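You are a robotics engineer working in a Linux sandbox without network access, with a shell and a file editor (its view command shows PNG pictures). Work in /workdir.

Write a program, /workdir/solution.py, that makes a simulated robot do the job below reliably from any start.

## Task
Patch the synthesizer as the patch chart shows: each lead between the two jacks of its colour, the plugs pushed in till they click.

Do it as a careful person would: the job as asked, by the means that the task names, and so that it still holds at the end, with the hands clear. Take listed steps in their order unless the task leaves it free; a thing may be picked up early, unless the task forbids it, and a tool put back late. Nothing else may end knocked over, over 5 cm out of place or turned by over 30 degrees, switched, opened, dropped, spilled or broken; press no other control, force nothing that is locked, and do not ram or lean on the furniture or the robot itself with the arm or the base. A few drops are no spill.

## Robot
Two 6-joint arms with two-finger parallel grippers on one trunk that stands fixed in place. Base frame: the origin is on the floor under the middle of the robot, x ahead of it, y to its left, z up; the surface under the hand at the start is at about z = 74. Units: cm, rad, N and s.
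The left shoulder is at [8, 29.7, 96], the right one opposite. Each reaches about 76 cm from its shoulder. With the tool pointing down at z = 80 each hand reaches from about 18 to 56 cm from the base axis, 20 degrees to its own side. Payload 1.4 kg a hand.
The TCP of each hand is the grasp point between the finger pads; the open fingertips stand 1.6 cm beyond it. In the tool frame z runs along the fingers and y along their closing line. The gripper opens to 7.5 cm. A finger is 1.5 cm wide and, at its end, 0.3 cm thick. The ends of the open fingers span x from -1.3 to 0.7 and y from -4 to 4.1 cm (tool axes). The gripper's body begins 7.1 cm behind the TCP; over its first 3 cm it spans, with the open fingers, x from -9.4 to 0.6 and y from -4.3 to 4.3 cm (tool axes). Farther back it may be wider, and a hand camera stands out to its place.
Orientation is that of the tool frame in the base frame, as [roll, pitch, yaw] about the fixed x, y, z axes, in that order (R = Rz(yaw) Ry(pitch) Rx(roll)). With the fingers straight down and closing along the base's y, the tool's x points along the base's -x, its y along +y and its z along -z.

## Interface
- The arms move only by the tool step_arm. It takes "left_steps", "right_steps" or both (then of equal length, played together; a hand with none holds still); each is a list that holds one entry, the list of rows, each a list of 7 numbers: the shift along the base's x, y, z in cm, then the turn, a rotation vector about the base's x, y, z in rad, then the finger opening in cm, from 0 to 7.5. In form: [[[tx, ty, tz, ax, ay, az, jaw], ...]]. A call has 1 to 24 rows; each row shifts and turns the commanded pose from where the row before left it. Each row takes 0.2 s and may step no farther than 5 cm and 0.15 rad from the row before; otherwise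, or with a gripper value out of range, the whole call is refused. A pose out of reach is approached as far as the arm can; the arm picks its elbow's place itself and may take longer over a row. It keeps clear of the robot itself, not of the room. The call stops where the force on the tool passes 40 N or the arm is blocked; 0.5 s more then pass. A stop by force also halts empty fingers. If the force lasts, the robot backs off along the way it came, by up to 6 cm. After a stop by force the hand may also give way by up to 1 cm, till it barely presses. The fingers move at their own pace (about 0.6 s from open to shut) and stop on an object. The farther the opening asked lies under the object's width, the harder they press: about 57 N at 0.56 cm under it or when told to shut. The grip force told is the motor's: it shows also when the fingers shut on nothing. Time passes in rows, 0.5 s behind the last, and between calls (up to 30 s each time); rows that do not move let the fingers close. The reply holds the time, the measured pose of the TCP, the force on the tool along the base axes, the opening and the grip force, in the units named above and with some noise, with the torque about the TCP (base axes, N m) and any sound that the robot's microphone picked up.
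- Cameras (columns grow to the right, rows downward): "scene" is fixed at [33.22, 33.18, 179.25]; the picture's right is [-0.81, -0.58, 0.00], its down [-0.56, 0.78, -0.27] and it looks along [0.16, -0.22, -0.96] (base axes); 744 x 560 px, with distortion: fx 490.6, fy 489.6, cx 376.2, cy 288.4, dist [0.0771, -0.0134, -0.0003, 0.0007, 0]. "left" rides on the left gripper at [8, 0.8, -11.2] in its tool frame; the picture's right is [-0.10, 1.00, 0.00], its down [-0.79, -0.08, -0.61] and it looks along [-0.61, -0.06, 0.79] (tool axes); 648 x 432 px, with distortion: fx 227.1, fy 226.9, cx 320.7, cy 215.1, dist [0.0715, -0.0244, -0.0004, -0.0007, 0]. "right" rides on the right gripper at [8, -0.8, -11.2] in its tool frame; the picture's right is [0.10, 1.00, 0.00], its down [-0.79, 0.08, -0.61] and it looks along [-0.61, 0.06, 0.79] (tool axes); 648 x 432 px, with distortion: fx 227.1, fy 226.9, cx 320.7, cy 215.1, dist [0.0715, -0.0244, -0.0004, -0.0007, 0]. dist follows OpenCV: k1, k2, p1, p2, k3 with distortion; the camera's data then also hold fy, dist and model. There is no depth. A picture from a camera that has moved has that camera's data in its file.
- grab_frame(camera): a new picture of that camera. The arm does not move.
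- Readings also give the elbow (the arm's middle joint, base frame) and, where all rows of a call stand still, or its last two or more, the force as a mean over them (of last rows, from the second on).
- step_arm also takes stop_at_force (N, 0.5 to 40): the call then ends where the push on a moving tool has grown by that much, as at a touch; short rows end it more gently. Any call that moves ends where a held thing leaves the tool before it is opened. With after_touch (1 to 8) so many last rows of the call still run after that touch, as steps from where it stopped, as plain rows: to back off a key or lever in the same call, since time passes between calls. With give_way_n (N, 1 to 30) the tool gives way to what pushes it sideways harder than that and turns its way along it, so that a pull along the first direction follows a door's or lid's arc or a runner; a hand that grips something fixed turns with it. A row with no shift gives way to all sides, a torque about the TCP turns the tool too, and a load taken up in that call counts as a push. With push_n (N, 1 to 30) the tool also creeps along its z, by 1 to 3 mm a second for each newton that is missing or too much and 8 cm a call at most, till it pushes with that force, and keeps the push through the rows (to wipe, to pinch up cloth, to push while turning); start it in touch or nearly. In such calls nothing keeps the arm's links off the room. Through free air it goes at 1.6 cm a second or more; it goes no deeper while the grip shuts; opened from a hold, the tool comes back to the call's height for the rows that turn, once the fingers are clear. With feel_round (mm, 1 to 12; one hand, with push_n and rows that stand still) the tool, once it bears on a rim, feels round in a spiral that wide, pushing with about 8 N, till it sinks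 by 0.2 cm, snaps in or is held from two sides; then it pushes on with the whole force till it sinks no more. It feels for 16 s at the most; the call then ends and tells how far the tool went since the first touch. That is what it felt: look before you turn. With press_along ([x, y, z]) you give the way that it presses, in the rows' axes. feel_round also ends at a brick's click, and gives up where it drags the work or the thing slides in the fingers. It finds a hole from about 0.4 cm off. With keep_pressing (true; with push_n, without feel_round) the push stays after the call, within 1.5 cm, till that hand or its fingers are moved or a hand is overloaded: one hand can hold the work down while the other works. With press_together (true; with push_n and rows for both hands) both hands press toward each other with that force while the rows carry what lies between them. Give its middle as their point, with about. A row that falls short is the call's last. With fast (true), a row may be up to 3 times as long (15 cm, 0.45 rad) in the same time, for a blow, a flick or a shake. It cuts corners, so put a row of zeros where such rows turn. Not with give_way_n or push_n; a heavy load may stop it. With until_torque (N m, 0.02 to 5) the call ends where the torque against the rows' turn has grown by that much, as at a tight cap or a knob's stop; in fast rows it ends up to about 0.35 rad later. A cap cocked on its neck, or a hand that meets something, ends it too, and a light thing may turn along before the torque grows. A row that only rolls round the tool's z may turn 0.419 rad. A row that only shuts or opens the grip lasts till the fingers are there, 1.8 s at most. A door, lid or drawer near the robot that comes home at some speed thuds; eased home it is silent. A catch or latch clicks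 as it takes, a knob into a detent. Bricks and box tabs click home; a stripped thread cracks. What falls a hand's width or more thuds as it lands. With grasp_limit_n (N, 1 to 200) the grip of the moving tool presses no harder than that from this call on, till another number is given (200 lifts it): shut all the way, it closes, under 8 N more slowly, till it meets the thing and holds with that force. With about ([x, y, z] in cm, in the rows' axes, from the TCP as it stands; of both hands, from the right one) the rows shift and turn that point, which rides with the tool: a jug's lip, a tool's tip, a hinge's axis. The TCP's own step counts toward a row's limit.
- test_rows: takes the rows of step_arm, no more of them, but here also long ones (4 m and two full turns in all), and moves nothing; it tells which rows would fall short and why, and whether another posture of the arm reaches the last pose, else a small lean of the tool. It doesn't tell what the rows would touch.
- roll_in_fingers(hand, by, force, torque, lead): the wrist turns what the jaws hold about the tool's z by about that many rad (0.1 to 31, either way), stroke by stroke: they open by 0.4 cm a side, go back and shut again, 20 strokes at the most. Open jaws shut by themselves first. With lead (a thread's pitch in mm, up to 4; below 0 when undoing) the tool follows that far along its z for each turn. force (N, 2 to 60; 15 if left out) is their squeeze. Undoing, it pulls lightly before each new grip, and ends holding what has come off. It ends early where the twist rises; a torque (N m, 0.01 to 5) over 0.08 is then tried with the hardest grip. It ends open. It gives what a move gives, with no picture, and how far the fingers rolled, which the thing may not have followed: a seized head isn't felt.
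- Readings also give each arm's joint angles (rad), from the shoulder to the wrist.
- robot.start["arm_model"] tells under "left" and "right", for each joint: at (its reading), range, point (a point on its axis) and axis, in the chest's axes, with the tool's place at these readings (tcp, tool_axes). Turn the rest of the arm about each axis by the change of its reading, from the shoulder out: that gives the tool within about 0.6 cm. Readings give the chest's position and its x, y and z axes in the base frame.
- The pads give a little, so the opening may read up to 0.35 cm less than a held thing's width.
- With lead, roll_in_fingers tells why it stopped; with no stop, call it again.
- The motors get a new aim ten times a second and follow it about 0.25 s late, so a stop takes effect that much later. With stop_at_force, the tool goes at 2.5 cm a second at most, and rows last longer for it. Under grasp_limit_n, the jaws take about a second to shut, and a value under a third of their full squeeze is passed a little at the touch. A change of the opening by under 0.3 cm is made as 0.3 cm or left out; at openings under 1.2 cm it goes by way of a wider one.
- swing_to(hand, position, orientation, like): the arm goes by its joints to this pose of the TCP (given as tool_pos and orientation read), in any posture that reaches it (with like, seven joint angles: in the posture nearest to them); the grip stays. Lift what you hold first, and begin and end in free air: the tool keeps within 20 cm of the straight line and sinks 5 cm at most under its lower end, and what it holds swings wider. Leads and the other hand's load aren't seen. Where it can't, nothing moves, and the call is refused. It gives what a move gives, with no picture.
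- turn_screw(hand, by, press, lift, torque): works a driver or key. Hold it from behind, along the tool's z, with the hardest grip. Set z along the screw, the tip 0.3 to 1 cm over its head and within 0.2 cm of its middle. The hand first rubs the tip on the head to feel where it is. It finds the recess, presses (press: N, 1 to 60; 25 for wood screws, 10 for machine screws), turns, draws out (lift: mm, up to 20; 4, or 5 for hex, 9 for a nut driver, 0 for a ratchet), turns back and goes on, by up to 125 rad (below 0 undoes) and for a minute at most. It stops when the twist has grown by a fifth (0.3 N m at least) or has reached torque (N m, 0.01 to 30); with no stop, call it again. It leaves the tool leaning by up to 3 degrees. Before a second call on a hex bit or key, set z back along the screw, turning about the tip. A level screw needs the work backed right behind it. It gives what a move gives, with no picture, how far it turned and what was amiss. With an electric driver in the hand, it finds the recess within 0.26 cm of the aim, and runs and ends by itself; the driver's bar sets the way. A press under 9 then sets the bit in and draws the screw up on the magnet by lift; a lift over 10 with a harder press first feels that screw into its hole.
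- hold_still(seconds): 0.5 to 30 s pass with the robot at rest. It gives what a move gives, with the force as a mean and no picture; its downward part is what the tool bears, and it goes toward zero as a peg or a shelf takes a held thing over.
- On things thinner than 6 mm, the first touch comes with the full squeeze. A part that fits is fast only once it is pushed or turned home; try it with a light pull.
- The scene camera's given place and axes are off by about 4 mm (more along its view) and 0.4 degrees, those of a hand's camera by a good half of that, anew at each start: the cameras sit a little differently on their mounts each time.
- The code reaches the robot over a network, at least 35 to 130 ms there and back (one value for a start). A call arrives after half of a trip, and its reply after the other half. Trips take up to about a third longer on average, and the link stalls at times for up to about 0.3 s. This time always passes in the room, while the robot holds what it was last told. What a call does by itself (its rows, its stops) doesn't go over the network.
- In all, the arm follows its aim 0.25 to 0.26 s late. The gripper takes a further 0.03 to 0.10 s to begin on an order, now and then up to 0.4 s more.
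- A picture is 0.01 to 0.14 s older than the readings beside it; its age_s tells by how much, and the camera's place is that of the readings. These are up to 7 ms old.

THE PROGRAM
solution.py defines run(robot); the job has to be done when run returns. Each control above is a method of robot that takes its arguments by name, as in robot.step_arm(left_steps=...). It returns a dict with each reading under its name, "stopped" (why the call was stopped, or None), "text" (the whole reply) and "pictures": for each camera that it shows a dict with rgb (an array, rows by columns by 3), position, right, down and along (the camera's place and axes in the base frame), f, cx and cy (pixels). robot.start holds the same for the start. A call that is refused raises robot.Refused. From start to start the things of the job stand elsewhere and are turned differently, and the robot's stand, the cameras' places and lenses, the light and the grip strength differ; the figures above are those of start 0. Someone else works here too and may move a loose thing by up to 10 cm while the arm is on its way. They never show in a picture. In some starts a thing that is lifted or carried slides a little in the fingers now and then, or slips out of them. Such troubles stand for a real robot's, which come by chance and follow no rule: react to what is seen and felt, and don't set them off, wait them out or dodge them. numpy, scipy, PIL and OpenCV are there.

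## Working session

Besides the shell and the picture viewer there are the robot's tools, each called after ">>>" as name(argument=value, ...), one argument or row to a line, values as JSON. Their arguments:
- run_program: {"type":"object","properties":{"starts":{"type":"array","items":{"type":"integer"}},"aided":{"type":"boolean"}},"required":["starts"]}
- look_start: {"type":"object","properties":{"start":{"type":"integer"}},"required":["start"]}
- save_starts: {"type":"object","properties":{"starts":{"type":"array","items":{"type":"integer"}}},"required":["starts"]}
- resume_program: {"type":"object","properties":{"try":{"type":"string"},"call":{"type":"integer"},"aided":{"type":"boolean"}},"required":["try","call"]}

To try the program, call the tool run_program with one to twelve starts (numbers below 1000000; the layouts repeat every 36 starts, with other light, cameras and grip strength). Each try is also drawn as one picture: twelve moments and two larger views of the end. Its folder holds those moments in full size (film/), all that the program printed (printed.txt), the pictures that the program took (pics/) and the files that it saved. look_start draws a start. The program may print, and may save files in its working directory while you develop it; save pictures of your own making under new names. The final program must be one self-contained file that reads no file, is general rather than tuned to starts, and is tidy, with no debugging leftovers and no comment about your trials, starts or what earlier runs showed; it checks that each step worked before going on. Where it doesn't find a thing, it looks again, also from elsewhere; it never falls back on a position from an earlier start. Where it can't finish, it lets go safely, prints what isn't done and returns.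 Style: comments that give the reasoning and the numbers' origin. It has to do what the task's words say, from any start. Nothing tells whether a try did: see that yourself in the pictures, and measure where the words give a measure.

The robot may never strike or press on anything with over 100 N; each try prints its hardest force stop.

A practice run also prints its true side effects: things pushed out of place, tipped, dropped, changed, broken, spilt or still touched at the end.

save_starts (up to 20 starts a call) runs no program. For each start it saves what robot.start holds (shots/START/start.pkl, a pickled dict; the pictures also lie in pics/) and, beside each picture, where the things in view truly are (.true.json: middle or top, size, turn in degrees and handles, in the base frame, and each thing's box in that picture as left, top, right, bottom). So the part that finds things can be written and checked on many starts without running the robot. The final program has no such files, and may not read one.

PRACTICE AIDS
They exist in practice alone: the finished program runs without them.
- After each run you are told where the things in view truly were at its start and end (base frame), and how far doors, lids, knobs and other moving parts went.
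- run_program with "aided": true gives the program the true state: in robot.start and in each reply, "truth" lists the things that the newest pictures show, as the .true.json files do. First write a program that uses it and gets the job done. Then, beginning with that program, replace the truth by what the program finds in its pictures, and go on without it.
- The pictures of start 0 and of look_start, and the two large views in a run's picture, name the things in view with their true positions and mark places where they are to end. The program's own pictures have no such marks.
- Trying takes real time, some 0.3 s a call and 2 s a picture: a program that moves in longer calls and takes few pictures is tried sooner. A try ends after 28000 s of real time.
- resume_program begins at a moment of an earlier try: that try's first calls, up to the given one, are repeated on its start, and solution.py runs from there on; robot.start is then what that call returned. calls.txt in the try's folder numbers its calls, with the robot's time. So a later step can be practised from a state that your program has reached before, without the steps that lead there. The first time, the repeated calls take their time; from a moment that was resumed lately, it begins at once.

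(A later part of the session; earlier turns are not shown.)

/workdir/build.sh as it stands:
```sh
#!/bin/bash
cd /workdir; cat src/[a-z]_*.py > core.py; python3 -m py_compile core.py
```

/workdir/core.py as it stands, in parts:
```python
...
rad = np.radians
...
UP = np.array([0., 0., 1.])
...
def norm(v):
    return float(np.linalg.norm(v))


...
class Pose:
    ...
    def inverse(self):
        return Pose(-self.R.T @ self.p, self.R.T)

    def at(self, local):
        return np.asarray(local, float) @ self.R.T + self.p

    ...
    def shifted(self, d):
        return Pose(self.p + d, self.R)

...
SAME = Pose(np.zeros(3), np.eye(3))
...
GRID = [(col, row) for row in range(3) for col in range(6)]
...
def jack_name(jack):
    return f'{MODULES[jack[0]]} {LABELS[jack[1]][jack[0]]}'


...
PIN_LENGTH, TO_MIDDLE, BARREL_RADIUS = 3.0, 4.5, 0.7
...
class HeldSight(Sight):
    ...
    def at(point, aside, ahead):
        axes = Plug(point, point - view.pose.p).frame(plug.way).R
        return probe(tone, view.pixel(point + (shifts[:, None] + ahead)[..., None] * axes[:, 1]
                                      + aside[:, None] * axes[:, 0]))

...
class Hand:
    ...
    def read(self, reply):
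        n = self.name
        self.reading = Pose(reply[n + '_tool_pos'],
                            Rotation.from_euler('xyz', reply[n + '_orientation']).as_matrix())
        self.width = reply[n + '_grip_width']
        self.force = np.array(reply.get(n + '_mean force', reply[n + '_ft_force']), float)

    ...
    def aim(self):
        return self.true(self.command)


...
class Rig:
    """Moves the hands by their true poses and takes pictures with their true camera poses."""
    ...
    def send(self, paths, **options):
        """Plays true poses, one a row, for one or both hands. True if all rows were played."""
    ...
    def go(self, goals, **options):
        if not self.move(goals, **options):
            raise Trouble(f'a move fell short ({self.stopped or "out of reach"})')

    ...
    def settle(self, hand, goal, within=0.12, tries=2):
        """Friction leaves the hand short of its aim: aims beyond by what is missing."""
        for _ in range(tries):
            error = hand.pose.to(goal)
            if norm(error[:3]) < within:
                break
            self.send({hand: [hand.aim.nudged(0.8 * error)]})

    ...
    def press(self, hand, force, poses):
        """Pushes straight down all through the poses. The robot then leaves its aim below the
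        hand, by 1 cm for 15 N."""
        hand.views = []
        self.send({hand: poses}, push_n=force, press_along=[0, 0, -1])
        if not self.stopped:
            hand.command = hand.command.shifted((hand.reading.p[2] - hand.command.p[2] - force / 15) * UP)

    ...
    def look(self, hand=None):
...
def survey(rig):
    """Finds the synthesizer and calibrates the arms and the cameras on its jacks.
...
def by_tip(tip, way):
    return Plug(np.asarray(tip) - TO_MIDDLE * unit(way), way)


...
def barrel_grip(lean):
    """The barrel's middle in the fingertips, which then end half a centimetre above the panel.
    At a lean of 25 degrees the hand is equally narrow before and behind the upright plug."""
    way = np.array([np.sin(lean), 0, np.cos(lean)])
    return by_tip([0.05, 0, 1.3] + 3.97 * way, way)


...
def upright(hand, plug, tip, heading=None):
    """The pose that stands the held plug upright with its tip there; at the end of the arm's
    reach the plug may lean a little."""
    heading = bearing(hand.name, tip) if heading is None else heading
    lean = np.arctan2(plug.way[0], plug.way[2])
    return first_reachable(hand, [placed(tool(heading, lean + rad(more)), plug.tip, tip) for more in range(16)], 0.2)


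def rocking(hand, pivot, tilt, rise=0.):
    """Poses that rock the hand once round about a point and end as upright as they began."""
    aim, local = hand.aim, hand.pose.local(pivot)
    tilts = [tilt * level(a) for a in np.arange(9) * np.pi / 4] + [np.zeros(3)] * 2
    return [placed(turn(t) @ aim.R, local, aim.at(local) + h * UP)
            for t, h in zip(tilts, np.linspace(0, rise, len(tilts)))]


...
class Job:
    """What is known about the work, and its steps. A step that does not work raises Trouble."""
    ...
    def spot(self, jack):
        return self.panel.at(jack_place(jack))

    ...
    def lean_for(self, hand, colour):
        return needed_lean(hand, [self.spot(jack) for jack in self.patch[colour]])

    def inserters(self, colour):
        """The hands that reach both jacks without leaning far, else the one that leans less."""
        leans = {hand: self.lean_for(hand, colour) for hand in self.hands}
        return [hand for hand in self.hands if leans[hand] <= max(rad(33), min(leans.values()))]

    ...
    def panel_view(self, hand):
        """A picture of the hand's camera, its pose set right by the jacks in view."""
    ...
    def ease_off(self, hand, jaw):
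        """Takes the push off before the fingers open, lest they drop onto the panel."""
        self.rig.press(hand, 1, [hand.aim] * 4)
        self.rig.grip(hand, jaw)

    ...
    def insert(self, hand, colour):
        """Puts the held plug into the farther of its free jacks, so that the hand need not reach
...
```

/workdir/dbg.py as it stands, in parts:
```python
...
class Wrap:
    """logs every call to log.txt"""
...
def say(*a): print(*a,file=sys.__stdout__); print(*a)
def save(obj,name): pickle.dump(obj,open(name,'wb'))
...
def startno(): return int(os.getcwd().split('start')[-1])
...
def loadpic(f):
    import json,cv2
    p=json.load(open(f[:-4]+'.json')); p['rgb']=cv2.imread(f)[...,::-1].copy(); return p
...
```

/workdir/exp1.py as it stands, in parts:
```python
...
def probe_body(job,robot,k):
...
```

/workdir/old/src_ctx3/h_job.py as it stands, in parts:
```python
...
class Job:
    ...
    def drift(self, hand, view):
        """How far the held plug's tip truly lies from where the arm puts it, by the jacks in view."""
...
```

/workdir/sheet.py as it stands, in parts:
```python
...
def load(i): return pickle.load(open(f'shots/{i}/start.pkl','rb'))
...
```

```bash
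cd /workdir && sed -n 1081,1150p solution.py; sed -n 1255,1279p solution.py; sed -n 1338,1448p solution.py; sed -n 210,236p solution.py; sed -n 395,408p solution.py; cat harness.py; cat dbg.py
```

```text
def survey(rig):
    """Finds the synthesizer and calibrates the arms and the cameras on its jacks.
    Gives its pose and its face, as the median of all pictures."""
    panel = find_synthesizer(rig)
    scene = rig.look()
    scene.grey = rig.grey['scene'] = table_chroma(scene, panel)
    seen = fit_panel(scene, panel, (1., 0.005))
    sightings, faces = [(scene,) + seen[1:]] if whole(seen) else [], []
    for hand in rig.hands.values():
        taken = 0
        for heading, lean, distance in ((0, 5, 33), (0, 25, 22), (0.8, 15, 27), (0.5, 50, 30), (-0.5, 50, 30)):
            pose = viewpoint(hand, panel.at([1.5, 0, 0]), heading * SIDE[hand.name], lean, distance)
            if pose is None:
                continue
            rig.move({hand: pose}, speed=30, straight=False)
            view = rig.look(hand)
            aimed = view if taken else aim_roughly(view, panel)
            if not taken:
                aimed.grey = rig.grey[hand.name] = table_chroma(aimed, panel)
            seen = fit_panel(aimed, panel, (2., 0.1))
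            if whole(seen) or taken and seen and len(seen[1]) >= 8:
                sightings.append((view,) + seen[1:])
                faces.append(panel_detail(seen[0], panel))
                taken += 1
                panel, misfits = calibrate(rig, panel, sightings)
        park(rig)
        if taken < 3:
            raise Trouble(f'the {hand.name} camera does not make out the jacks')
    if max(misfits) > 3.5:    # in some postures a joint's play lies the other way
        del sightings[int(np.argmax(misfits))]
        panel, misfits = calibrate(rig, panel, sightings)
    if max(misfits) > 8:    # a picture that is taken for one jack aside would be 30 pixels off
        raise Trouble('the sightings of the synthesizer disagree')
    return panel, np.median(faces, 0)


# ---------------------------------------------------------------- grips and places
# A lying plug can only be gripped across, and so it can't be pushed in between its neighbours.
# The hands therefore regrip in the air: while one lets a plug hang by the cable, the other catches
# it by the pin and holds it out, and the first takes it by the barrel, from behind.

Y = np.array([0., 1., 0.])
STATION_X, STATION_Y, STATION_Z = 45., 10., 117.    # a hanging plug's middle, in both arms' reach
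CABLE, CABLE_BEND = 27.5, 1.2                       # as measured on hanging leads
SWING_DECAY = 8.                                    # s for a swing to shrink to 1/e
# Two places in the catching pose's frame for a close stereo pair: aside, and on the way in.
CATCH_STANDS = {name: np.array([[-3, 8. * side, -6], [-3, 0, -6]]) for name, side in SIDE.items()}


def by_tip(tip, way):
    return Plug(np.asarray(tip) - TO_MIDDLE * unit(way), way)


def pin_grip(slant=rad(27)):
    """The pin's end between the pads; slanted, the barrel stands clear of the widening fingers."""
    return by_tip([0.1, 0, -0.1], [np.cos(slant), 0, -np.sin(slant)])


def barrel_grip(lean):
    """The barrel's middle in the fingertips, which then end half a centimetre above the panel.
    At a lean of 25 degrees the hand is equally narrow before and behind the upright plug."""
    way = np.array([np.sin(lean), 0, np.cos(lean)])
    return by_tip([0.05, 0, 1.3] + 3.97 * way, way)


def flat(plug, midline=0.):
    """A plug in the tool frame as the shut pads must hold it: midway between them."""
    return Plug(plug.middle * (1 - Y) + midline * Y, plug.way * (1 - Y))


def upright(hand, plug, tip, heading=None):
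    """The pose that stands the held plug upright with its tip there; at the end of the arm's
    reach the plug may lean a little."""
    heading = bearing(hand.name, tip) if heading is None else heading
    lean = np.arctan2(plug.way[0], plug.way[2])
    return first_reachable(hand, [placed(tool(heading, lean + rad(more)), plug.tip, tip) for more in range(16)], 0.2)


def rocking(hand, pivot, tilt, rise=0.):
    """Poses that rock the hand once round about a point and end as upright as they began."""
    aim, local = hand.aim, hand.pose.local(pivot)
    tilts = [tilt * level(a) for a in np.arange(9) * np.pi / 4] + [np.zeros(3)] * 2
    return [placed(turn(t) @ aim.R, local, aim.at(local) + h * UP)
            for t, h in zip(tilts, np.linspace(0, rise, len(tilts)))]


def needed_lean(hand, points):
    """The least lean from 25 degrees on at which the hand reaches 5 cm above all these jacks."""
    for lean in rad(np.arange(25, 60)):
        if all(hand.leeway(placed(tool(bearing(hand.name, p), lean), barrel_grip(lean).tip, p + 5 * UP)) > 0.35
               for p in points):
            break
    return lean




# ---------------------------------------------------------------- the job

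ON_BARREL, ON_PIN = (1.05, 1.5), (0.25, 0.7)    # openings read with a barrel or a pin in the fingers
SURE = 0.88                                     # more than an outline alone can rate: the colour must fit
HELD = 0.85                                     # the same for a plug between fingers
# Where the tip is set down, outward and to the left of the jack's middle; the hole draws it in from 0.2 cm.
PECKS = [(0, 0), (0, 0), (-0.2, 0), (0.2, 0), (-0.1, 0.2), (-0.1, -0.2), (-0.4, 0), (0.4, 0)]
INWARD = 0.12    # the arm and the pads yield outward by this much as the tip bears down


def made_out(colour, rating):
    """For a plug that is known to be near. The white one has only its outline to go by."""
    return rating > (0.42 if colour == 'white' else 0.65)


def between(value, limits):
    return limits[0] < value < limits[1]


class Job:
    """What is known about the work, and its steps. A step that does not work raises Trouble."""

    def __init__(self, rig):
        self.rig = rig
        self.hands = list(rig.hands.values())
        self.panel = self.face = self.chart = None
        self.patch = {}     # colour: its two jacks
        self.seated = {}    # jack: the colour of the plug that has clicked into it
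        self.searches = 0   # the stand at which the next search for a lead begins
        self.missed = []    # (hand, place) of the picks that have come to nothing
        self.troubles = 0   # failed tries at the present step
        self.doubted = False    # whether the plug to be pushed in has to be measured again
        self.misheld = False    # whether it has to be gripped anew
        self.blocked = []       # jacks at which a plug has stuck short of the click, once for each time

    def other(self, hand):
        return self.rig.hands[OTHER[hand.name]]

    def busy(self):
        return [hand for hand in self.hands if hand.hold]

    def spot(self, jack):
        return self.panel.at(jack_place(jack))

    def seated_of(self, colour):
        return [jack for jack in self.patch[colour] if jack in self.seated]

    def aside(self, hand, spot, out, height, lean):
        return beside(hand, spot, out, height, lean) if hand.hold else waiting(hand)

    def lean_for(self, hand, colour):
        return needed_lean(hand, [self.spot(jack) for jack in self.patch[colour]])

    def inserters(self, colour):
        """The hands that reach both jacks without leaning far, else the one that leans less."""
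        leans = {hand: self.lean_for(hand, colour) for hand in self.hands}
        return [hand for hand in self.hands if leans[hand] <= max(rad(33), min(leans.values()))]

    def release(self, hand, jaw):
        self.rig.grip(hand, jaw)
        hand.plug = hand.hold = None

    def check_holds(self):
        if any(hand.hold and hand.width < ON_PIN[0] for hand in self.hands):
            raise Trouble('a plug has slipped out of the fingers')

    def back_off(self, hand, distance):
        poses = [hand.aim.shifted(-share * distance * hand.aim.R[:, 2]) for share in (1, 0.8, 0.6, 0.4)]
        self.rig.go({hand: first_reachable(hand, poses, 0.02)}, speed=12)

    def follow_synthesizer(self, view):
        """Takes up the synthesizer's new place if it has been shifted. True if it is to be seen.
        One jack aside the rings would fit as well, so the fit is compared with a fresh search."""
        slack = (0.5, 0.02) if view.hand else (1., 0.005)
        guesses = [self.panel, search_panel(view)[1] or self.panel]
        fits = [fit_panel(view, guess, slack, self.face) for guess in guesses]
        counts = [len(fit[1]) if fit else 0 for fit in fits]
        best = int(counts[1] > counts[0] + 3)
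        if counts[best] >= 10 and np.ptp(fits[best][1][:, 1]) > 10:
            panel = laid_on(view, guesses[best], *fits[best][1:])
            shift = max(norm(panel.at(jack_place(jack)) - self.spot(jack)) for jack in GRID)
            if shift > (0.9 if view.hand else 0.4):    # less is within that camera's own error
                self.panel = panel
        return counts[best] >= 6

    # ------------------------------------------------------------ the chart

    def read_patch(self):
        """A reading that lacks one of the leads' colours counts only if no other view does better."""
        readings = []
        for x, z, lean in ((-2, 28, 45), (-6, 30, 50), (2, 26, 55)):
            for hand in sorted(self.hands, key=lambda hand: -SIDE[hand.name] * self.panel.p[1]):
                pose = Pose(self.panel.p + [x, 0, z], tool(0, rad(lean)))
                if hand.leeway(pose) < 0.05:
                    continue
                self.rig.move({hand: pose}, speed=30, straight=False)
                view = self.rig.look(hand)
                park(self.rig)
                score, chart = search_chart(view, self.panel)
                patch = read_chart(view, chart) if score > 0.4 else None
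                if patch and len(patch) == len(HUES):
                    return patch, chart
                readings += [(patch, chart)] if patch else []
        if not readings:
            raise Trouble('the chart cannot be read')
        return max(readings, key=lambda reading: len(reading[0]))

    # ------------------------------------------------------------ picking a lead up

                          np.zeros(rows.shape)], -1)
        uv = np.clip(self.pixel(frame.at(local)), -9, 9999).astype(np.float32)
        return cv2.remap(self.rgb if image is None else image, uv[..., 0], uv[..., 1], cv2.INTER_LINEAR)


# ---------------------------------------------------------------- the panel
# Panel frame: origin amid the jacks, x toward the knobs, y to the left. Sizes as measured on
# rectified pictures of the synthesizer: jacks 4.4 by 4.0 cm apart, rings 1.9 cm across.

PANEL_Z = TABLE + 5.1
FAR, NEAR, HALF = 12.0, -7.0, 14.5
MODULES = ['SEQ', 'OSC', 'LFO', 'ENV', 'FILTER', 'AMP']
LABELS = [['PITCH', 'WIDTH', 'SINE', 'GATE', 'CUT', 'IN'],
          ['GATE', 'OUT', 'RAMP', 'OUT', 'IN', 'PAN'],
          ['TICK', 'PITCH', 'SYNC', 'FLIP', 'OUT', 'LEVEL']]
GRID = [(col, row) for row in range(3) for col in range(6)]


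def jack_place(jack):
    return np.array([4.0 * (1 - jack[1]), 4.4 * (2.5 - jack[0]), 0.])


def jack_name(jack):
    return f'{MODULES[jack[0]]} {LABELS[jack[1]][jack[0]]}'


def panel_pose(x, y, yaw, z=PANEL_Z):


# ---------------------------------------------------------------- plugs in pictures
# Measured on close pictures: a pin 3 cm long and 0.6 thick, a barrel 3 cm long and 1.4 thick,
# then a tapered sleeve of 1.2 cm.

PIN_LENGTH, TO_MIDDLE, BARREL_RADIUS = 3.0, 4.5, 0.7

# Each lead's chroma (red against green, yellow against blue, in log units) beside the table's.
HUES = {'red': (0.67, 0.46), 'orange': (0.40, 0.74), 'yellow': (0.12, 0.87), 'green': (-0.39, 0.17),
        'blue': (-0.23, -0.60), 'purple': (0.27, -0.37), 'pink': (0.33, 0.02), 'white': (0.03, 0.04)}
TO_TONES = np.array([[1, 1, 1], [1, -1, 0], [1, 1, -2]]) / np.array([[3], [2 ** .5], [6 ** .5]])




# ---- development harness
import sys,os,pickle,types,traceback
np.set_printoptions(precision=2,suppress=True,linewidth=170)
_m=types.ModuleType('core'); _m.__dict__.update(globals()); sys.modules['core']=_m
for _c in (Pose,View,Hand,Rig,Plug,Job): _c.__module__='core'
T0=time.time()
class Wrap:
    def __init__(s,robot):
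        s.r=robot; s.start=robot.start; s.Refused=robot.Refused; s.n=0; s.t=0; sys.stdout=open('log.txt','w',buffering=1)
    def __getattr__(s,name):
        def f(**kw):
            r=getattr(s.r,name)(**kw); s.n+=1
            if 't' in r:
                s.t=r['t']
                ex={k[:40]:str(v)[:130] for k,v in r.items() if not any(k.endswith(e) for e in ['tool_pos','orientation','ft_force','wrist_torque','grip_width','grasp_force','joint angles','elbow',"tool's z of",'mean force']) and k not in ('text','t','pictures','truth','chest position','chest axes','stops so far') and v is not None}
                hs=[h for h in ('left','right') if h+'_steps' in kw] or ['left','right']
                print(f"  #{s.n} {r['t']}",*[f"{h[0]}:{r[h+'_tool_pos']} F{r[h+'_ft_force']} w{r[h+'_grip_width']}" for h in hs],{k:v for k,v in kw.items() if 'steps' not in k} or '',ex or '')
            else: print(f'  #{s.n}',name,kw,r.get('heard',''))
            return r
        return f
class Stop(Exception): pass
def say(*a): print(*a,file=sys.__stdout__); print(*a)
_run=run
def run(robot):
    global mark,trace
    robot=Wrap(robot); jobs=[]; count=[0]; os.makedirs('z',exist_ok=True); os.makedirs('st',exist_ok=True)
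    def trace(views,fits,guess):
        for v,(p,r) in zip(views,fits):
            half,k=45,2.5; c=np.clip(v.pixel(p.middle+p.way*0.9),half,np.array(v.rgb.shape[1::-1])-half).astype(int)-half
            im=cv2.resize(v.rgb[c[1]:c[1]+2*half,c[0]:c[0]+2*half],None,fx=k,fy=k,interpolation=cv2.INTER_CUBIC)
            s=object.__new__(Sight); s.view=v
            for u in (RIM@s.anchors(p.middle[None],p.way[None]))[0]: cv2.circle(im,tuple(int(round(x)) for x in np.clip(((u-c+.5)*k-.5)*16,-9999,99999)),14,(0,255,255),-1,cv2.LINE_AA,4)
            cv2.putText(im,f'#{robot.n} {v.hand.name[0] if v.hand else "s"} {r:.2f}',(3,12),0,0.42,(255,255,0),1); count[0]+=1
            cv2.imwrite(f'z/{robot.n:04d}_{count[0]:03d}.jpg',im[...,::-1])
    def dump(job,name):
        r=job.rig.robot; job.rig.robot=None
        try: pickle.dump((robot.n,job),open(f'st/{robot.n}.pkl','wb'))
        except Exception as e: print('nodump',e)
        job.rig.robot=r; print('STATE',name,robot.n,[(h.name,h.hold) for h in job.hands],'t',robot.t,'real',round(time.time()-T0))
    def mark(job,c):
        jobs[:]=[job]; dump(job,c)
        if time.time()-T0>5600: raise Stop('time')
    try:
        try: _run(robot)
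        except Stop as e: say('gave up',e)
        if jobs:
            job=jobs[0]; n=len(job.seated); dump(job,'end')

            job.rig.look(); say('done',robot.t,round(time.time()-T0),n,len(job.seated))
    except Exception: print(traceback.format_exc()); say('CRASH',traceback.format_exc()[-200:])
import sys,pickle,time,os
sys.path.insert(0,'/workdir')
import numpy as np
np.set_printoptions(precision=2,suppress=True,linewidth=170)
class Wrap:
    """logs every call to log.txt"""
    def __init__(s,robot):
        s.r=robot; s.start=robot.start; s.Refused=robot.Refused; s.n=0; s.f=open('log.txt','w',buffering=1); s.truth=robot.start.get('truth'); s.t=0
        sys.stdout=s.f
    def __getattr__(s,name):
        def f(**kw):
            r=getattr(s.r,name)(**kw); s.n+=1
            if 'truth' in r: s.truth=r['truth']
            if 't' in r:
                s.t=r['t']
                ex={k[:40]:str(v)[:130] for k,v in r.items() if not any(k.endswith(e) for e in ['tool_pos','orientation','ft_force','wrist_torque','grip_width','grasp_force','joint angles','elbow',"tool's z of",'mean force']) and k not in ('text','t','pictures','truth','chest position','chest axes') and v is not None}
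                hs=[h for h in ('left','right') if h+'_steps' in kw] or ['left','right']
                print(f"  #{s.n} {r['t']}",*[f"{h[0]}:{r[h+'_tool_pos']} F{r[h+'_ft_force']} w{r[h+'_grip_width']}" for h in hs],{k:v for k,v in kw.items() if 'steps' not in k} or '',ex or '')
            else: print(f'  #{s.n}',name,kw)
            return r
        return f
def say(*a): print(*a,file=sys.__stdout__); print(*a)
def save(obj,name): pickle.dump(obj,open(name,'wb'))
def state(rig,robot,name,*more):
    save((robot.n,{n:{k:v for k,v in h.__dict__.items()} for n,h in rig.hands.items()},rig.scene_pose,more),name+'.pkl'); print('STATE',name,robot.n)
def restore(robot,f):
    import core
    n,hs,sp,more=pickle.load(open(f,'rb'))
    rig=object.__new__(core.Rig); rig.robot=robot; rig.scene_pose=sp; rig.hands={}; robot.n=n
    for k,d in hs.items(): h=object.__new__(core.Hand); h.__dict__=d; rig.hands[k]=h
    return (rig,)+more
def precal(rig,k):
    p,hs,rig.scene_pose=pickle.load(open(f'/workdir/cal{k}.pkl','rb'))
    for n,(o,m) in hs.items(): rig.hands[n].offsets,rig.hands[n].mount=o,m
    return p
def plugs(robot,colour):
    return sorted([np.array(t['centre']) for t in robot.truth if t['name']==colour+' plug'],key=lambda c:c[2])
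def startno(): return int(os.getcwd().split('start')[-1])
def keep(view,name):
    import cv2
    save((view.pose,{k:v for k,v in view.picture.items()},getattr(view,'reading',None),getattr(getattr(view,'hand',None),'name',None)),name+'.view')
def getview(f):
    import core
    pose,pic,reading,hand=pickle.load(open(f,'rb')); v=core.View(pic,pose); v.reading=reading; v.handname=hand; return v
def tile(ims,cols,out):
    import cv2
    H=max(i.shape[0] for i in ims); W=max(i.shape[1] for i in ims)
    ims=[cv2.copyMakeBorder(np.ascontiguousarray(i),0,H-i.shape[0],0,W-i.shape[1],0) for i in ims]
    while len(ims)%cols: ims.append(np.zeros_like(ims[0]))
    cv2.imwrite(out,np.vstack([np.hstack(ims[k:k+cols]) for k in range(0,len(ims),cols)])[...,::-1],[1,90])
def draw(im,view,plug,k=1,col=(0,255,255),off=(0,0)):
    import core,cv2
    s=object.__new__(core.Sight); s.view=view
    for u in (core.RIM@s.anchors(plug.middle[None],plug.way[None]))[0]:
        cv2.circle(im,tuple(int(round(x)) for x in ((u-off+.5)*k-.5)*16),8 if k<2 else 14,col,-1,cv2.LINE_AA,4)
def zoom(view,plugs,text='',half=50,k=3):
    import cv2
    c=np.clip(view.pixel(plugs[0].middle+plugs[0].way*0.9),half,np.array(view.rgb.shape[1::-1])-half).astype(int)-half
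    im=cv2.resize(view.rgb[c[1]:c[1]+2*half,c[0]:c[0]+2*half],None,fx=k,fy=k,interpolation=cv2.INTER_CUBIC)
    for p,col in zip(plugs,[(0,255,255),(255,255,0),(255,0,0)]): draw(im,view,p,k,col,c)
    cv2.putText(im,text,(3,12),0,0.42,(255,255,0),1); return im
def loadpic(f):
    import json,cv2
    p=json.load(open(f[:-4]+'.json')); p['rgb']=cv2.imread(f)[...,::-1].copy(); return p
ZOOMS=[]
def hook(robot):
    import core
    def trace(views,fits,guess):
        for v,(p,r) in zip(views,fits):
            ZOOMS.append(zoom(v,[p],f'#{robot.n} {v.hand.name[0] if v.hand else "s"} {r:.2f}',45,2.5))
            os.makedirs('z',exist_ok=True); import cv2; cv2.imwrite(f'z/{robot.n:04d}_{len(ZOOMS):03d}.jpg',ZOOMS[-1][...,::-1])
    core.trace=trace; core.mark=lambda job,c: dump(job,robot,c)
def dump(job,robot,name):
    r=job.rig.robot; job.rig.robot=None
    os.makedirs('st',exist_ok=True); save((robot.n,job),f'st/{robot.n}.pkl'); job.rig.robot=r; print('STATE',name,robot.n,[(h.name,h.hold) for h in job.hands],'t',robot.t,'real',round(time.time()-T0))
def undump(robot,f):
    n,job=pickle.load(open(f,'rb')); job.rig.robot=robot; robot.n=n; return job
T0=time.time()
def quick(robot,k):
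    import core
    rig=core.Rig(robot); job=core.Job(rig); job.panel=precal(rig,k); job.chart=pickle.load(open(f'/workdir/data/{k}_chartpose.pkl','rb'))
    job.face=pickle.load(open(f'/workdir/data/{k if k<12 else 1}_face.pkl','rb'))
    job.patch=dict(red=[(0,0),(1,2)],yellow=[(0,1),(3,0)],green=[(0,2),(2,2)],blue=[(1,1),(4,1)],pink=[(1,0),(2,0)],purple=[(2,1),(4,0)],orange=[(3,1),(5,2)],white=[(5,0),(4,2)])
    for n in rig.grey: rig.grey[n]=core.table_chroma(getview(f'/workdir/data/{k}_{n if n=="scene" else n+"0"}.view'),job.panel)
    return job
def picat(spec,n):
    import glob
    d='/workdir/runs/'+spec.replace('.','_start')
    pics=[f for f in sorted(glob.glob(d+'/pics/*.png'),key=lambda f:int(f.split('/')[-1].split('_')[0])) if '/000_' not in f]
    calls=[int(l.split()[0]) for l in open(d+'/calls.txt') if 'grab_frame' in l]
    k=next((i for i,c in enumerate(calls) if c>=int(n)),len(calls)-1)
    return pics[k] if len(pics)==len(calls) else (pics[k],len(pics),len(calls))
```

```bash
cd /workdir && ./build.sh && cat > probe_body.py <<'EOF'
import sys,traceback; sys.path.insert(0,'/workdir')
from dbg import *
from core import *
import core
core.mark=lambda *a:None; core.trace=lambda *a:None
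MODE='%s'
def tell(robot,tag):
    say(tag,[(t['name'][:-5],t['centre'],t.get('tilt')) for t in robot.truth if t['name'].endswith(' plug')])
def run(robot):
    try:
        robot=Wrap(robot); robot.start=dict(robot.start); pics={}
        for c in ('left','right','scene'): pics[c]=robot.grab_frame(camera=c)['pictures'][c]
        r=robot.hold_still(seconds=0.5); robot.start.update(r); robot.start['pictures']=pics
        robot.grab_frame(camera='scene'); tell(robot,'at the end')
        ps=[t for t in robot.truth if t['name'].endswith(' plug')]
        high=max(ps,key=lambda t:t['centre'][2]); say('high',high)
        if MODE=='look': return
        job=Job(Rig(robot)); rig=job.rig
        job.panel,job.face=survey(rig)
        jack=min(GRID,key=lambda j:norm((job.spot(j)-high['centre'])[:2])); spot=job.spot(jack); colour=high['name'][:-5]
        say('jack',jack_name(jack),spot); job.patch={colour:[jack,jack]}
        hand=job.inserters(colour)[0]
        grip,tip=barrel_grip(job.lean_for(hand,colour)),spot-(PIN_LENGTH-0.2)*UP
        hand.jaw,hand.drift=3,SAME
        rig.go({hand:upright(hand,grip,tip+20*UP)},straight=False,bows={hand:8*UP})
        rig.go({hand:upright(hand,grip,tip+6*UP)})
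        job.panel_view(hand)
        plug=by_tip(hand.drift.inverse().at(tip),-UP); pose=upright(hand,grip,plug.tip+0.4*UP)
        rig.go({hand:pose},speed=4); rig.settle(hand,pose,0.15); rig.grip(hand,0); say('width',hand.width)
        rig.look(hand); tell(robot,'gripped')
        if MODE=='push':
            rig.clicked=False
            rig.press(hand,22,rocking(hand,hand.drift.inverse().at(spot),rad(3))); say('clicked',rig.clicked)
            rig.look(hand); tell(robot,'pushed')
            job.ease_off(hand,2.8); rig.look(hand); tell(robot,'let go')
        else:
            for k in range(12):
                rig.send({hand:[hand.aim.shifted(0.25*UP)]*3}); rig.look(hand)
                me=min([t for t in robot.truth if t['name']==high['name']],key=lambda t:norm(np.subtract(t['centre'],high['centre'])[:2]),default={})
                say('pull',k,hand.force,'pops',rig.pops,me.get('centre'))
                if rig.pops: break
    except Exception: say('CRASH',traceback.format_exc())
EOF
python3 - <<'EOF'
open('/workdir/solution.py','w').write(open('/workdir/probe_body.py').read().replace("MODE='%s'","MODE='pull'"))
EOF
python3 -m py_compile solution.py; tail -1 runs/035_start89/calls.txt
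```

```text
816 1258.2 s step_arm
```

>>> resume_program(
  try="035_start83",
  call=825,
  aided=true,
)

```text
start 83: the program ran to its end; ended at 1263 s after 19 calls; force stops 0; side effects: none; picture: runs/036_start83/film.png
truly, at the start (base frame, cm): red patch lead middle [46.4, -26.3, 74.3]; red plug middle [45.1, -16.2, 74.7], turned -128.0 degrees; red plug middle [49.3, -16.6, 74.7], turned -28.0 degrees; yellow patch lead middle [40.3, 36.5, 74.3]; yellow plug middle [38.1, 26.4, 74.7], turned -88.0 degrees; yellow plug middle [42.4, 26.7, 74.7], turned -20.0 degrees; green patch lead middle [54.7, -26.3, 74.3]; green plug middle [53.6, -16.2, 74.7], turned -35.0 degrees; green plug middle [57.8, -16.6, 74.7], turned -78.0 degrees; blue patch lead middle [32.3, 29.1, 74.3]; blue plug middle [28.5, 19.7, 74.7], turned -89.0 degrees; blue plug middle [32.6, 19.0, 74.7], turned -32.0 degrees; pink patch lead middle [35.4, -15.6, 74.3]; pink plug middle [28.6, -8.0, 74.7], turned 2.0 degrees; pink plug middle [32.2, -5.9, 74.7], turned 6.0 degrees; purple patch lead middle [47.4, 40.1, 74.3]
truly, at the end (base frame, cm): red patch lead middle [41.6, 17.9, 85.8]; red plug middle [40.3, 12.2, 79.8], turned 82.0 degrees; red plug middle [48.2, 16.8, 79.8], turned -26.0 degrees; yellow patch lead middle [44.7, 11.0, 82.6]; yellow plug middle [44.2, 16.7, 79.8], turned 1.0 degrees; yellow plug middle [48.5, 3.6, 79.8], turned 154.0 degrees; green patch lead middle [41.3, 9.3, 82.3]; green plug middle [40.2, 16.6, 79.8], turned -40.0 degrees; green plug middle [40.4, 7.8, 80.0], turned -155.0 degrees; blue patch lead middle [43.0, 7.6, 82.7]; blue plug middle [44.3, 12.3, 79.8], turned 9.0 degrees; blue plug middle [44.6, -0.9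, 79.8], turned 146.0 degrees; pink patch lead middle [47.9, 9.2, 84.2]; pink plug middle [48.3, 12.4, 79.8], turned -127.0 degrees; pink plug middle [48.4, 8.0, 79.8], turned -39.0 degrees; purple patch lead middle [43.6, 4.6, 84.6]
at the end [('red', [40.3, 12.2, 79.8], 0), ('red', [48.2, 16.8, 79.8], 0), ('yellow', [44.2, 16.7, 79.8], 0), ('yellow', [48.5, 3.6, 79.8], 0), ('green', [40.2, 16.6, 79.8], 0), ('green', [40.4, 7.8, 80.0], 0), ('blue', [44.3, 12.3, 79.8], 0), ('blue', [44.6, -0.9, 79.8], 0), ('pink', [48.3, 12.4, 79.8], 1), ('pink', [48.4, 8.0, 79.8], 0)]
high {'name': 'green plug', 'centre': [40.4, 7.8, 80.0], 'size': [1.4, 1.4, 7.2], 'yaw': -155.0, 'tilt': 0, 'foot_top_z': [76.4, 83.6]}
CRASH Traceback (most recent call last):
  File "solution.py", line 19, in run
    job.panel,job.face=survey(rig)
                       ~~~~~~^^^^^
  File "/workdir/core.py", line 1111, in survey
    raise Trouble(f'the {hand.name} camera does not make out the jacks')
core.Trouble: the left camera does not make out the jacks
```

>>> save_starts(
  starts=[83,89],
)

```text
shots/83: start.pkl, pics/000_scene.true.json, pics/000_right.true.json, pics/000_left.true.json
shots/89: start.pkl, pics/000_scene.true.json, pics/000_right.true.json, pics/000_left.true.json
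```

```bash
cd /workdir && ls runs/035_start83/pics | head -50 | tr '\n' ' '; head -50 runs/035_start83/calls.txt | tr '\n' ';'; cat runs/035_start83/pics/001_scene.json; sed -n 173,200p final.py
```

```text
000_left.json 000_left.png 000_right.json 000_right.png 000_scene.json 000_scene.png 003_scene.json 003_scene.png 004_scene.json 004_scene.png 006_left.json 006_left.png 009_left.json 009_left.png 011_left.json 011_left.png 013_left.json 013_left.png 016_left.json 016_left.png 023_right.json 023_right.png 025_right.json 025_right.png 027_right.json 027_right.png 030_right.json 030_right.png 033_right.json 033_right.png 039_left.json 039_left.png 042_scene.json 042_scene.png 046_right.json 046_right.png 057_left.json 057_left.png 059_left.json 059_left.png 061_left.json 061_left.png 063_left.json 063_left.png 064_left.json 064_left.png 066_left.json 066_left.png 075_right.json 075_right.png 1 5.4 s step_arm;2 5.4 s grab_frame;3 6.2 s grab_frame;4 11.1 s step_arm;5 11.2 s grab_frame;6 13.2 s step_arm;7 13.3 s grab_frame;8 15.7 s step_arm;9 15.8 s grab_frame;10 18.1 s step_arm;11 18.1 s grab_frame;12 21.4 s step_arm;13 21.4 s grab_frame;14 24.9 s step_arm;15 28.1 s step_arm;16 31.3 s step_arm;17 34.5 s step_arm;18 34.5 s grab_frame;19 36.9 s step_arm;20 37.0 s grab_frame;21 39.4 s step_arm;22 39.5 s grab_frame;23 41.8 s step_arm;24 41.8 s grab_frame;25 45.2 s step_arm;26 45.2 s grab_frame;27 49.3 s step_arm;28 52.7 s step_arm;29 57.9 s step_arm;30 57.9 s grab_frame;31 63.3 s step_arm;32 64.0 s grab_frame;33 69.2 s step_arm;34 72.7 s step_arm;35 72.8 s grab_frame;36 74.2 s step_arm;37 75.6 s step_arm;38 76.8 s step_arm;39 77.7 s step_arm;40 82.7 s step_arm;41 87.7 s step_arm;42 92.4 s step_arm;43 92.5 s grab_frame;44 94.9 s step_arm;45 94.9 s grab_frame;46 97.4 s step_arm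;47 97.5 s grab_frame;48 97.8 s grab_frame;49 98.1 s grab_frame;50 100.1 s step_arm;class View:
    """A picture with its camera's model and pose (x right, y down, z along)."""

    def __init__(self, picture, pose=None):
        self.picture = picture
        self.rgb = picture['rgb']
        self.hand = None
        axes = np.array([picture['right'], picture['down'], picture['along']], float).T
        self.pose = pose or Pose(picture['position'], Rotation.from_matrix(axes).as_matrix())
        self.f = np.array([picture['f'], picture.get('fy', picture['f'])])
        self.c = np.array([picture['cx'], picture['cy']])
        self.dist = np.array(picture.get('dist', np.zeros(5)), float)

    def moved(self, pose):
        view = object.__new__(View)
        view.__dict__.update(self.__dict__, pose=pose)
        return view

    def pixel(self, points):
        d = self.pose.local(points)
        z = np.maximum(d[..., 2], 1e-3)
        x, y = d[..., 0] / z, d[..., 1] / z
        k1, k2, p1, p2, k3 = self.dist
        r = np.minimum(x * x + y * y, 3.)    # the lens model holds only inside the picture
        g = 1 + r * (k1 + r * (k2 + r * k3))
        return np.stack([x * g + 2 * p1 * x * y + p2 * (r + 2 * x * x),
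                         y * g + p1 * (r + 2 * y * y) + 2 * p2 * x * y], -1) * self.f + self.c
cat: runs/035_start83/pics/001_scene.json: No such file or directory
```

```bash
cd /workdir && cat > recal.py <<'EOF'
from dbg import *
from core import *
import core,glob,json,cv2
core.mark=lambda *a:None; core.trace=lambda *a:None
for k in sys.argv[1:]:
    d=f'runs/035_start{k}'
    class Fake:
        start=pickle.load(open(f'shots/{k}/start.pkl','rb'))
        files=[f for f in sorted(glob.glob(d+'/pics/*.png'),key=lambda f:int(f.split('/')[-1].split('_')[0])) if '/000_' not in f]
        def grab_frame(s,camera):
            f=s.files.pop(0); assert camera in f,(camera,f); return {'pictures':{camera:loadpic(f)}}
    rig=Rig(Fake()); rig.move=lambda *a,**kw:True
    job=Job(rig); job.panel,job.face=survey(rig)
    print(k,job.panel.p,[np.degrees(h.offsets) for h in job.hands]); rig.robot=None; save(job,f'data/job035_{k}.pkl')
EOF
python3 recal.py 83 89
python3 - <<'EOF'
s=open('/workdir/probe_body.py').read()
s=s.replace("""        job=Job(Rig(robot)); rig=job.rig
        job.panel,job.face=survey(rig)
""","""        job=pickle.load(open(f'/workdir/data/job035_{startno()}.pkl','rb')); rig=job.rig; rig.robot=robot
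        for h in job.hands: h.read(r); h.command=h.reading; h.jaw=h.width
""")
open('/workdir/probe_body.py','w').write(s)
open('/workdir/solution.py','w').write(s.replace("MODE='%s'","MODE='pull'"))
EOF
```

```text
misfits [0.1 0.5 1.1 0.7 0.4 0.3 0.7 0.8 0.3 1.  1. ] [18, 17, 15, 18, 18, 18, 18, 15, 18, 18, 18]
83 [44.14  4.82 79.  ] [array([ 0.45,  0.07,  0.55, -0.66, -1.55, -1.26]), array([-1.14,  0.59, -0.13,  3.24,  1.22, -2.92])]Traceback (most recent call last):
  File "/workdir/recal.py", line 14, in <module>
    print(k,job.panel.p,[np.degrees(h.offsets) for h in job.hands]); rig.robot=None; save(job,f'data/job035_{k}.pkl')
                                                                                     ~~~~^^^^^^^^^^^^^^^^^^^^^^^^^^^^
  File "/workdir/dbg.py", line 23, in save
    def save(obj,name): pickle.dump(obj,open(name,'wb'))
                        ~~~~~~~~~~~^^^^^^^^^^^^^^^^^^^^^
_pickle.PicklingError: Can't pickle <function <lambda> at 0x7f77ea963b00>: attribute lookup <lambda> on __main__ failed
```

```bash
cd /workdir && sed -i 's/rig.robot=None; save/rig.robot=None; del rig.move; save/' recal.py && python3 recal.py 83 89
```

```text
misfits [0.1 0.5 1.1 0.7 0.4 0.3 0.7 0.8 0.3 1.  1. ] [18, 17, 15, 18, 18, 18, 18, 15, 18, 18, 18]
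83 [44.14  4.82 79.  ] [array([ 0.45,  0.07,  0.55, -0.66, -1.55, -1.26]), array([-1.14,  0.59, -0.13,  3.24,  1.22, -2.92])]
misfits [0.1 0.8 1.  0.4 0.8 0.7 1.  0.9 0.4 0.4 0.7] [18, 17, 15, 18, 18, 16, 17, 15, 18, 18, 18]
89 [40.04 -6.21 78.88] [array([ 0.2 ,  0.36,  0.07, -2.4 ,  0.97, -5.11]), array([ 0.3 , -0.26,  0.45, -2.3 ,  1.17,  0.47])]
```

>>> resume_program(
  try="035_start83",
  call=825,
  aided=true,
)

```text
start 83: the program ran to its end; ended at 1262 s after 31 calls; force stops 0; side effects: patch green plug b is still touched; patch green lead is still touched; patch purple lead is still touched; picture: runs/038_start83/film.png
truly, at the start (base frame, cm): red patch lead middle [46.4, -26.3, 74.3]; red plug middle [45.1, -16.2, 74.7], turned -128.0 degrees; red plug middle [49.3, -16.6, 74.7], turned -28.0 degrees; yellow patch lead middle [40.3, 36.5, 74.3]; yellow plug middle [38.1, 26.4, 74.7], turned -88.0 degrees; yellow plug middle [42.4, 26.7, 74.7], turned -20.0 degrees; green patch lead middle [54.7, -26.3, 74.3]; green plug middle [53.6, -16.2, 74.7], turned -35.0 degrees; green plug middle [57.8, -16.6, 74.7], turned -78.0 degrees; blue patch lead middle [32.3, 29.1, 74.3]; blue plug middle [28.5, 19.7, 74.7], turned -89.0 degrees; blue plug middle [32.6, 19.0, 74.7], turned -32.0 degrees; pink patch lead middle [35.4, -15.6, 74.3]; pink plug middle [28.6, -8.0, 74.7], turned 2.0 degrees; pink plug middle [32.2, -5.9, 74.7], turned 6.0 degrees; purple patch lead middle [47.4, 40.1, 74.3]
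truly, at the end (base frame, cm): red patch lead middle [41.6, 18.0, 85.8]; red plug middle [40.3, 12.2, 79.8], turned 82.0 degrees; red plug middle [48.2, 16.8, 79.8], turned -26.0 degrees; yellow patch lead middle [44.7, 11.0, 82.6]; yellow plug middle [44.2, 16.7, 79.8], turned 1.0 degrees; yellow plug middle [48.5, 3.6, 79.8], turned 154.0 degrees; green patch lead middle [41.4, 9.5, 82.2]; green plug middle [40.2, 16.6, 79.8], turned -40.0 degrees; green plug middle [40.4, 7.8, 81.7], turned -156.0 degrees; blue patch lead middle [43.0, 7.5, 82.7]; blue plug middle [44.3, 12.3, 79.8], turned 9.0 degrees; blue plug middle [44.6, -0.9, 79.8], turned 146.0 degrees; pink patch lead middle [47.9, 9.2, 84.2]; pink plug middle [48.3, 12.4, 79.8], turned -126.0 degrees; pink plug middle [48.4, 8.0, 79.8], turned -39.0 degrees; purple patch lead middle [43.9, 4.6, 83.7]
at the end [('red', [40.3, 12.2, 79.8], 0), ('red', [48.2, 16.8, 79.8], 0), ('yellow', [44.2, 16.7, 79.8], 0), ('yellow', [48.5, 3.6, 79.8], 0), ('green', [40.2, 16.6, 79.8], 0), ('green', [40.4, 7.8, 80.0], 0), ('blue', [44.3, 12.3, 79.8], 0), ('blue', [44.6, -0.9, 79.8], 0), ('pink', [48.3, 12.4, 79.8], 1), ('pink', [48.4, 8.0, 79.8], 0)]
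high {'name': 'green plug', 'centre': [40.4, 7.8, 80.0], 'size': [1.4, 1.4, 7.2], 'yaw': -155.0, 'tilt': 0, 'foot_top_z': [76.4, 83.6]}
jack LFO SYNC [40.13  7.01 79.  ]
width 1.25
gripped [('red', [40.3, 12.2, 79.8], 0), ('red', [48.2, 16.8, 79.8], 0), ('yellow', [44.2, 16.7, 79.8], 0), ('yellow', [48.5, 3.6, 79.8], 0), ('green', [40.2, 16.6, 79.8], 0), ('green', [40.4, 7.8, 80.0], 1), ('blue', [44.3, 12.3, 79.8], 0), ('blue', [44.6, -0.9, 79.8], 0), ('pink', [48.3, 12.4, 79.8], 1), ('pink', [48.4, 8.0, 79.8], 0)]
pull 0 [-1.23  1.27 -3.79] pops 0 [40.4, 7.8, 80.0]
pull 1 [-0.57  0.84 -7.06] pops 0 [40.4, 7.8, 80.0]
pull 2 [ 0.92 -0.29 -9.21] pops 0 [40.4, 7.8, 80.1]
pull 3 [  3.05  -1.95 -11.17] pops 0 [40.4, 7.8, 80.1]
pull 4 [  3.4   -2.   -11.17] pops 0 [40.4, 7.8, 80.3]
pull 5 [  2.64  -1.44 -11.8 ] pops 0 [40.4, 7.8, 80.7]
pull 6 [ 1.73 -1.21 -6.14] pops 0 [40.4, 7.8, 81.1]
pull 7 [ 1.34 -1.14 -4.61] pops 0 [40.4, 7.8, 81.4]
pull 8 [ 1.07 -0.53 -2.67] pops 1 [40.4, 7.8, 81.7]
```

```bash
cd /workdir && python3 - <<'EOF'
s=open('/workdir/probe_body.py').read()
open('/workdir/solution.py','w').write(s.replace("MODE='%s'","MODE='push'"))
EOF
```

```text
(no output)
```

>>> resume_program(
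  try="035_start83",
  call=825,
  aided=true,
)

```text
start 83: the program ran to its end; ended at 1257 s after 18 calls; force stops 0; side effects: patch red lead is still touched; patch green lead is still touched; patch purple lead is still touched; picture: runs/039_start83/film.png
truly, at the start (base frame, cm): red patch lead middle [46.4, -26.3, 74.3]; red plug middle [45.1, -16.2, 74.7], turned -128.0 degrees; red plug middle [49.3, -16.6, 74.7], turned -28.0 degrees; yellow patch lead middle [40.3, 36.5, 74.3]; yellow plug middle [38.1, 26.4, 74.7], turned -88.0 degrees; yellow plug middle [42.4, 26.7, 74.7], turned -20.0 degrees; green patch lead middle [54.7, -26.3, 74.3]; green plug middle [53.6, -16.2, 74.7], turned -35.0 degrees; green plug middle [57.8, -16.6, 74.7], turned -78.0 degrees; blue patch lead middle [32.3, 29.1, 74.3]; blue plug middle [28.5, 19.7, 74.7], turned -89.0 degrees; blue plug middle [32.6, 19.0, 74.7], turned -32.0 degrees; pink patch lead middle [35.4, -15.6, 74.3]; pink plug middle [28.6, -8.0, 74.7], turned 2.0 degrees; pink plug middle [32.2, -5.9, 74.7], turned 6.0 degrees; purple patch lead middle [47.4, 40.1, 74.3]
truly, at the end (base frame, cm): red patch lead middle [41.6, 18.0, 85.7]; red plug middle [40.3, 12.2, 79.8], turned 82.0 degrees; red plug middle [48.2, 16.8, 79.8], turned -26.0 degrees; yellow patch lead middle [44.7, 11.0, 82.6]; yellow plug middle [44.2, 16.7, 79.8], turned 1.0 degrees; yellow plug middle [48.5, 3.6, 79.8], turned 154.0 degrees; green patch lead middle [41.4, 9.2, 81.5]; green plug middle [40.2, 16.6, 79.8], turned -40.0 degrees; green plug middle [40.4, 7.8, 79.8], turned -157.0 degrees; blue patch lead middle [43.1, 7.6, 82.7]; blue plug middle [44.3, 12.3, 79.8], turned 9.0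 degrees; blue plug middle [44.6, -0.9, 79.8], turned 146.0 degrees; pink patch lead middle [47.9, 9.2, 84.1]; pink plug middle [48.3, 12.4, 79.8], turned -126.0 degrees; pink plug middle [48.4, 8.0, 79.8], turned -39.0 degrees; purple patch lead middle [44.2, 4.6, 83.2]
at the end [('red', [40.3, 12.2, 79.8], 0), ('red', [48.2, 16.8, 79.8], 0), ('yellow', [44.2, 16.7, 79.8], 0), ('yellow', [48.5, 3.6, 79.8], 0), ('green', [40.2, 16.6, 79.8], 0), ('green', [40.4, 7.8, 80.0], 0), ('blue', [44.3, 12.3, 79.8], 0), ('blue', [44.6, -0.9, 79.8], 0), ('pink', [48.3, 12.4, 79.8], 1), ('pink', [48.4, 8.0, 79.8], 0)]
high {'name': 'green plug', 'centre': [40.4, 7.8, 80.0], 'size': [1.4, 1.4, 7.2], 'yaw': -155.0, 'tilt': 0, 'foot_top_z': [76.4, 83.6]}
jack LFO SYNC [40.13  7.01 79.  ]
width 1.25
gripped [('red', [40.3, 12.2, 79.8], 0), ('red', [48.2, 16.8, 79.8], 0), ('yellow', [44.2, 16.7, 79.8], 0), ('yellow', [48.5, 3.6, 79.8], 0), ('green', [40.2, 16.6, 79.8], 0), ('green', [40.4, 7.8, 80.0], 1), ('blue', [44.3, 12.3, 79.8], 0), ('blue', [44.6, -0.9, 79.8], 0), ('pink', [48.3, 12.4, 79.8], 1), ('pink', [48.4, 8.0, 79.8], 0)]
clicked False
pushed [('red', [40.3, 12.2, 79.8], 0), ('red', [48.2, 16.8, 79.8], 0), ('yellow', [44.2, 16.7, 79.8], 0), ('yellow', [48.5, 3.6, 79.8], 0), ('green', [40.2, 16.6, 79.8], 0), ('green', [40.4, 7.8, 79.8], 1), ('blue', [44.3, 12.3, 79.8], 0), ('blue', [44.6, -0.9, 79.8], 0), ('pink', [48.3, 12.4, 79.8], 0), ('pink', [48.4, 8.0, 79.8], 0)]
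let go [('red', [40.3, 12.2, 79.8], 0), ('red', [48.2, 16.8, 79.8], 0), ('yellow', [44.2, 16.7, 79.8], 0), ('yellow', [48.5, 3.6, 79.8], 0), ('green', [40.2, 16.6, 79.8], 0), ('green', [40.4, 7.8, 79.8], 1), ('blue', [44.3, 12.3, 79.8], 0), ('blue', [44.6, -0.9, 79.8], 0), ('pink', [48.3, 12.4, 79.8], 0), ('pink', [48.4, 8.0, 79.8], 0)]
```

>>> resume_program(
  try="035_start89",
  call=816,
  aided=true,
)

```text
start 89: the program ran to its end; ended at 1277 s after 18 calls; force stops 0; side effects: patch yellow lead is still touched; patch blue lead is still touched; picture: runs/040_start89/film.png
truly, at the start (base frame, cm): red patch lead middle [43.3, -36.8, 74.3]; red plug middle [41.5, -26.8, 74.7], turned -125.0 degrees; red plug middle [45.7, -26.9, 74.7], turned -25.0 degrees; yellow patch lead middle [25.4, 15.2, 74.3]; yellow plug middle [22.1, 5.5, 74.7], turned -32.0 degrees; yellow plug middle [26.3, 5.0, 74.7], turned -87.0 degrees; green patch lead middle [63.5, -37.5, 74.3]; green plug middle [57.6, -29.3, 74.7], turned -5.0 degrees; green plug middle [61.4, -27.6, 74.7], turned -48.0 degrees; blue patch lead middle [36.4, 24.2, 74.3]; blue plug middle [34.4, 14.3, 74.7], turned -78.0 degrees; blue plug middle [38.5, 14.3, 74.7], turned -22.0 degrees; pink patch lead middle [35.7, -36.6, 74.3]; pink plug middle [33.7, -26.6, 74.7], turned -30.0 degrees; pink plug middle [37.9, -26.7, 74.7], turned -26.0 degrees; purple patch lead middle [44.8, 27.8, 74.3]
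truly, at the end (base frame, cm): red patch lead middle [38.6, -0.3, 81.7]; red plug middle [35.1, 0.2, 79.8], turned -166.0 degrees; red plug middle [43.0, 4.8, 79.8], turned 27.0 degrees; yellow patch lead middle [40.2, 0.6, 82.0]; yellow plug middle [39.0, 4.7, 79.8], turned 124.0 degrees; yellow plug middle [43.3, -8.4, 79.8], turned -16.0 degrees; green patch lead middle [32.8, -2.5, 81.8]; green plug middle [35.2, -4.2, 79.8], turned 16.0 degrees; green plug middle [35.0, 4.6, 79.8], turned -172.0 degrees; blue patch lead middle [39.2, -4.8, 82.9]; blue plug middle [39.4, -12.9, 79.8], turned -132.0 degrees; blue plug middle [39.1, 0.3, 79.8], turned -19.0 degrees; pink patch lead middle [39.4, -2.9, 85.6]; pink plug middle [43.2, -4.0, 79.8], turned 164.0 degrees; pink plug middle [43.1, 0.4, 79.8], turned 25.0 degrees; purple patch lead middle [41.7, -5.6, 82.8]
at the end [('red', [35.1, 0.2, 79.8], 0), ('red', [43.0, 4.8, 79.8], 0), ('yellow', [39.0, 4.7, 80.0], 0), ('yellow', [43.3, -8.4, 79.8], 1), ('green', [35.2, -4.2, 79.8], 0), ('green', [35.0, 4.6, 79.8], 0), ('blue', [39.4, -12.9, 79.8], 0), ('blue', [39.1, 0.3, 79.8], 0), ('pink', [43.2, -4.0, 79.8], 1), ('pink', [43.1, 0.4, 79.8], 0)]
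high {'name': 'yellow plug', 'centre': [39.0, 4.7, 80.0], 'size': [1.4, 1.4, 7.2], 'yaw': 126.0, 'tilt': 0, 'foot_top_z': [76.4, 83.6]}
jack SEQ GATE [39.84  4.78 78.88]
width 1.25
gripped [('red', [35.1, 0.2, 79.8], 0), ('red', [43.0, 4.8, 79.8], 0), ('yellow', [38.9, 4.7, 80.0], 1), ('yellow', [43.3, -8.4, 79.8], 1), ('green', [35.2, -4.2, 79.8], 0), ('green', [35.0, 4.6, 79.8], 0), ('blue', [39.4, -12.9, 79.8], 0), ('blue', [39.1, 0.3, 79.8], 1), ('pink', [43.2, -4.0, 79.8], 1), ('pink', [43.1, 0.4, 79.8], 0)]
clicked False
pushed [('red', [35.1, 0.2, 79.8], 0), ('red', [43.0, 4.8, 79.8], 0), ('yellow', [39.0, 4.7, 79.8], 1), ('yellow', [43.3, -8.4, 79.8], 1), ('green', [35.2, -4.2, 79.8], 0), ('green', [35.0, 4.6, 79.8], 0), ('blue', [39.4, -12.9, 79.8], 0), ('blue', [39.1, 0.3, 79.8], 1), ('pink', [43.2, -4.0, 79.8], 1), ('pink', [43.1, 0.4, 79.8], 0)]
let go [('red', [35.1, 0.2, 79.8], 0), ('red', [43.0, 4.8, 79.8], 0), ('yellow', [39.0, 4.7, 79.8], 1), ('yellow', [43.3, -8.4, 79.8], 1), ('green', [35.2, -4.2, 79.8], 0), ('green', [35.0, 4.6, 79.8], 0), ('blue', [39.4, -12.9, 79.8], 0), ('blue', [39.1, 0.3, 79.8], 1), ('pink', [43.2, -4.0, 79.8], 1), ('pink', [43.1, 0.4, 79.8], 0)]
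```

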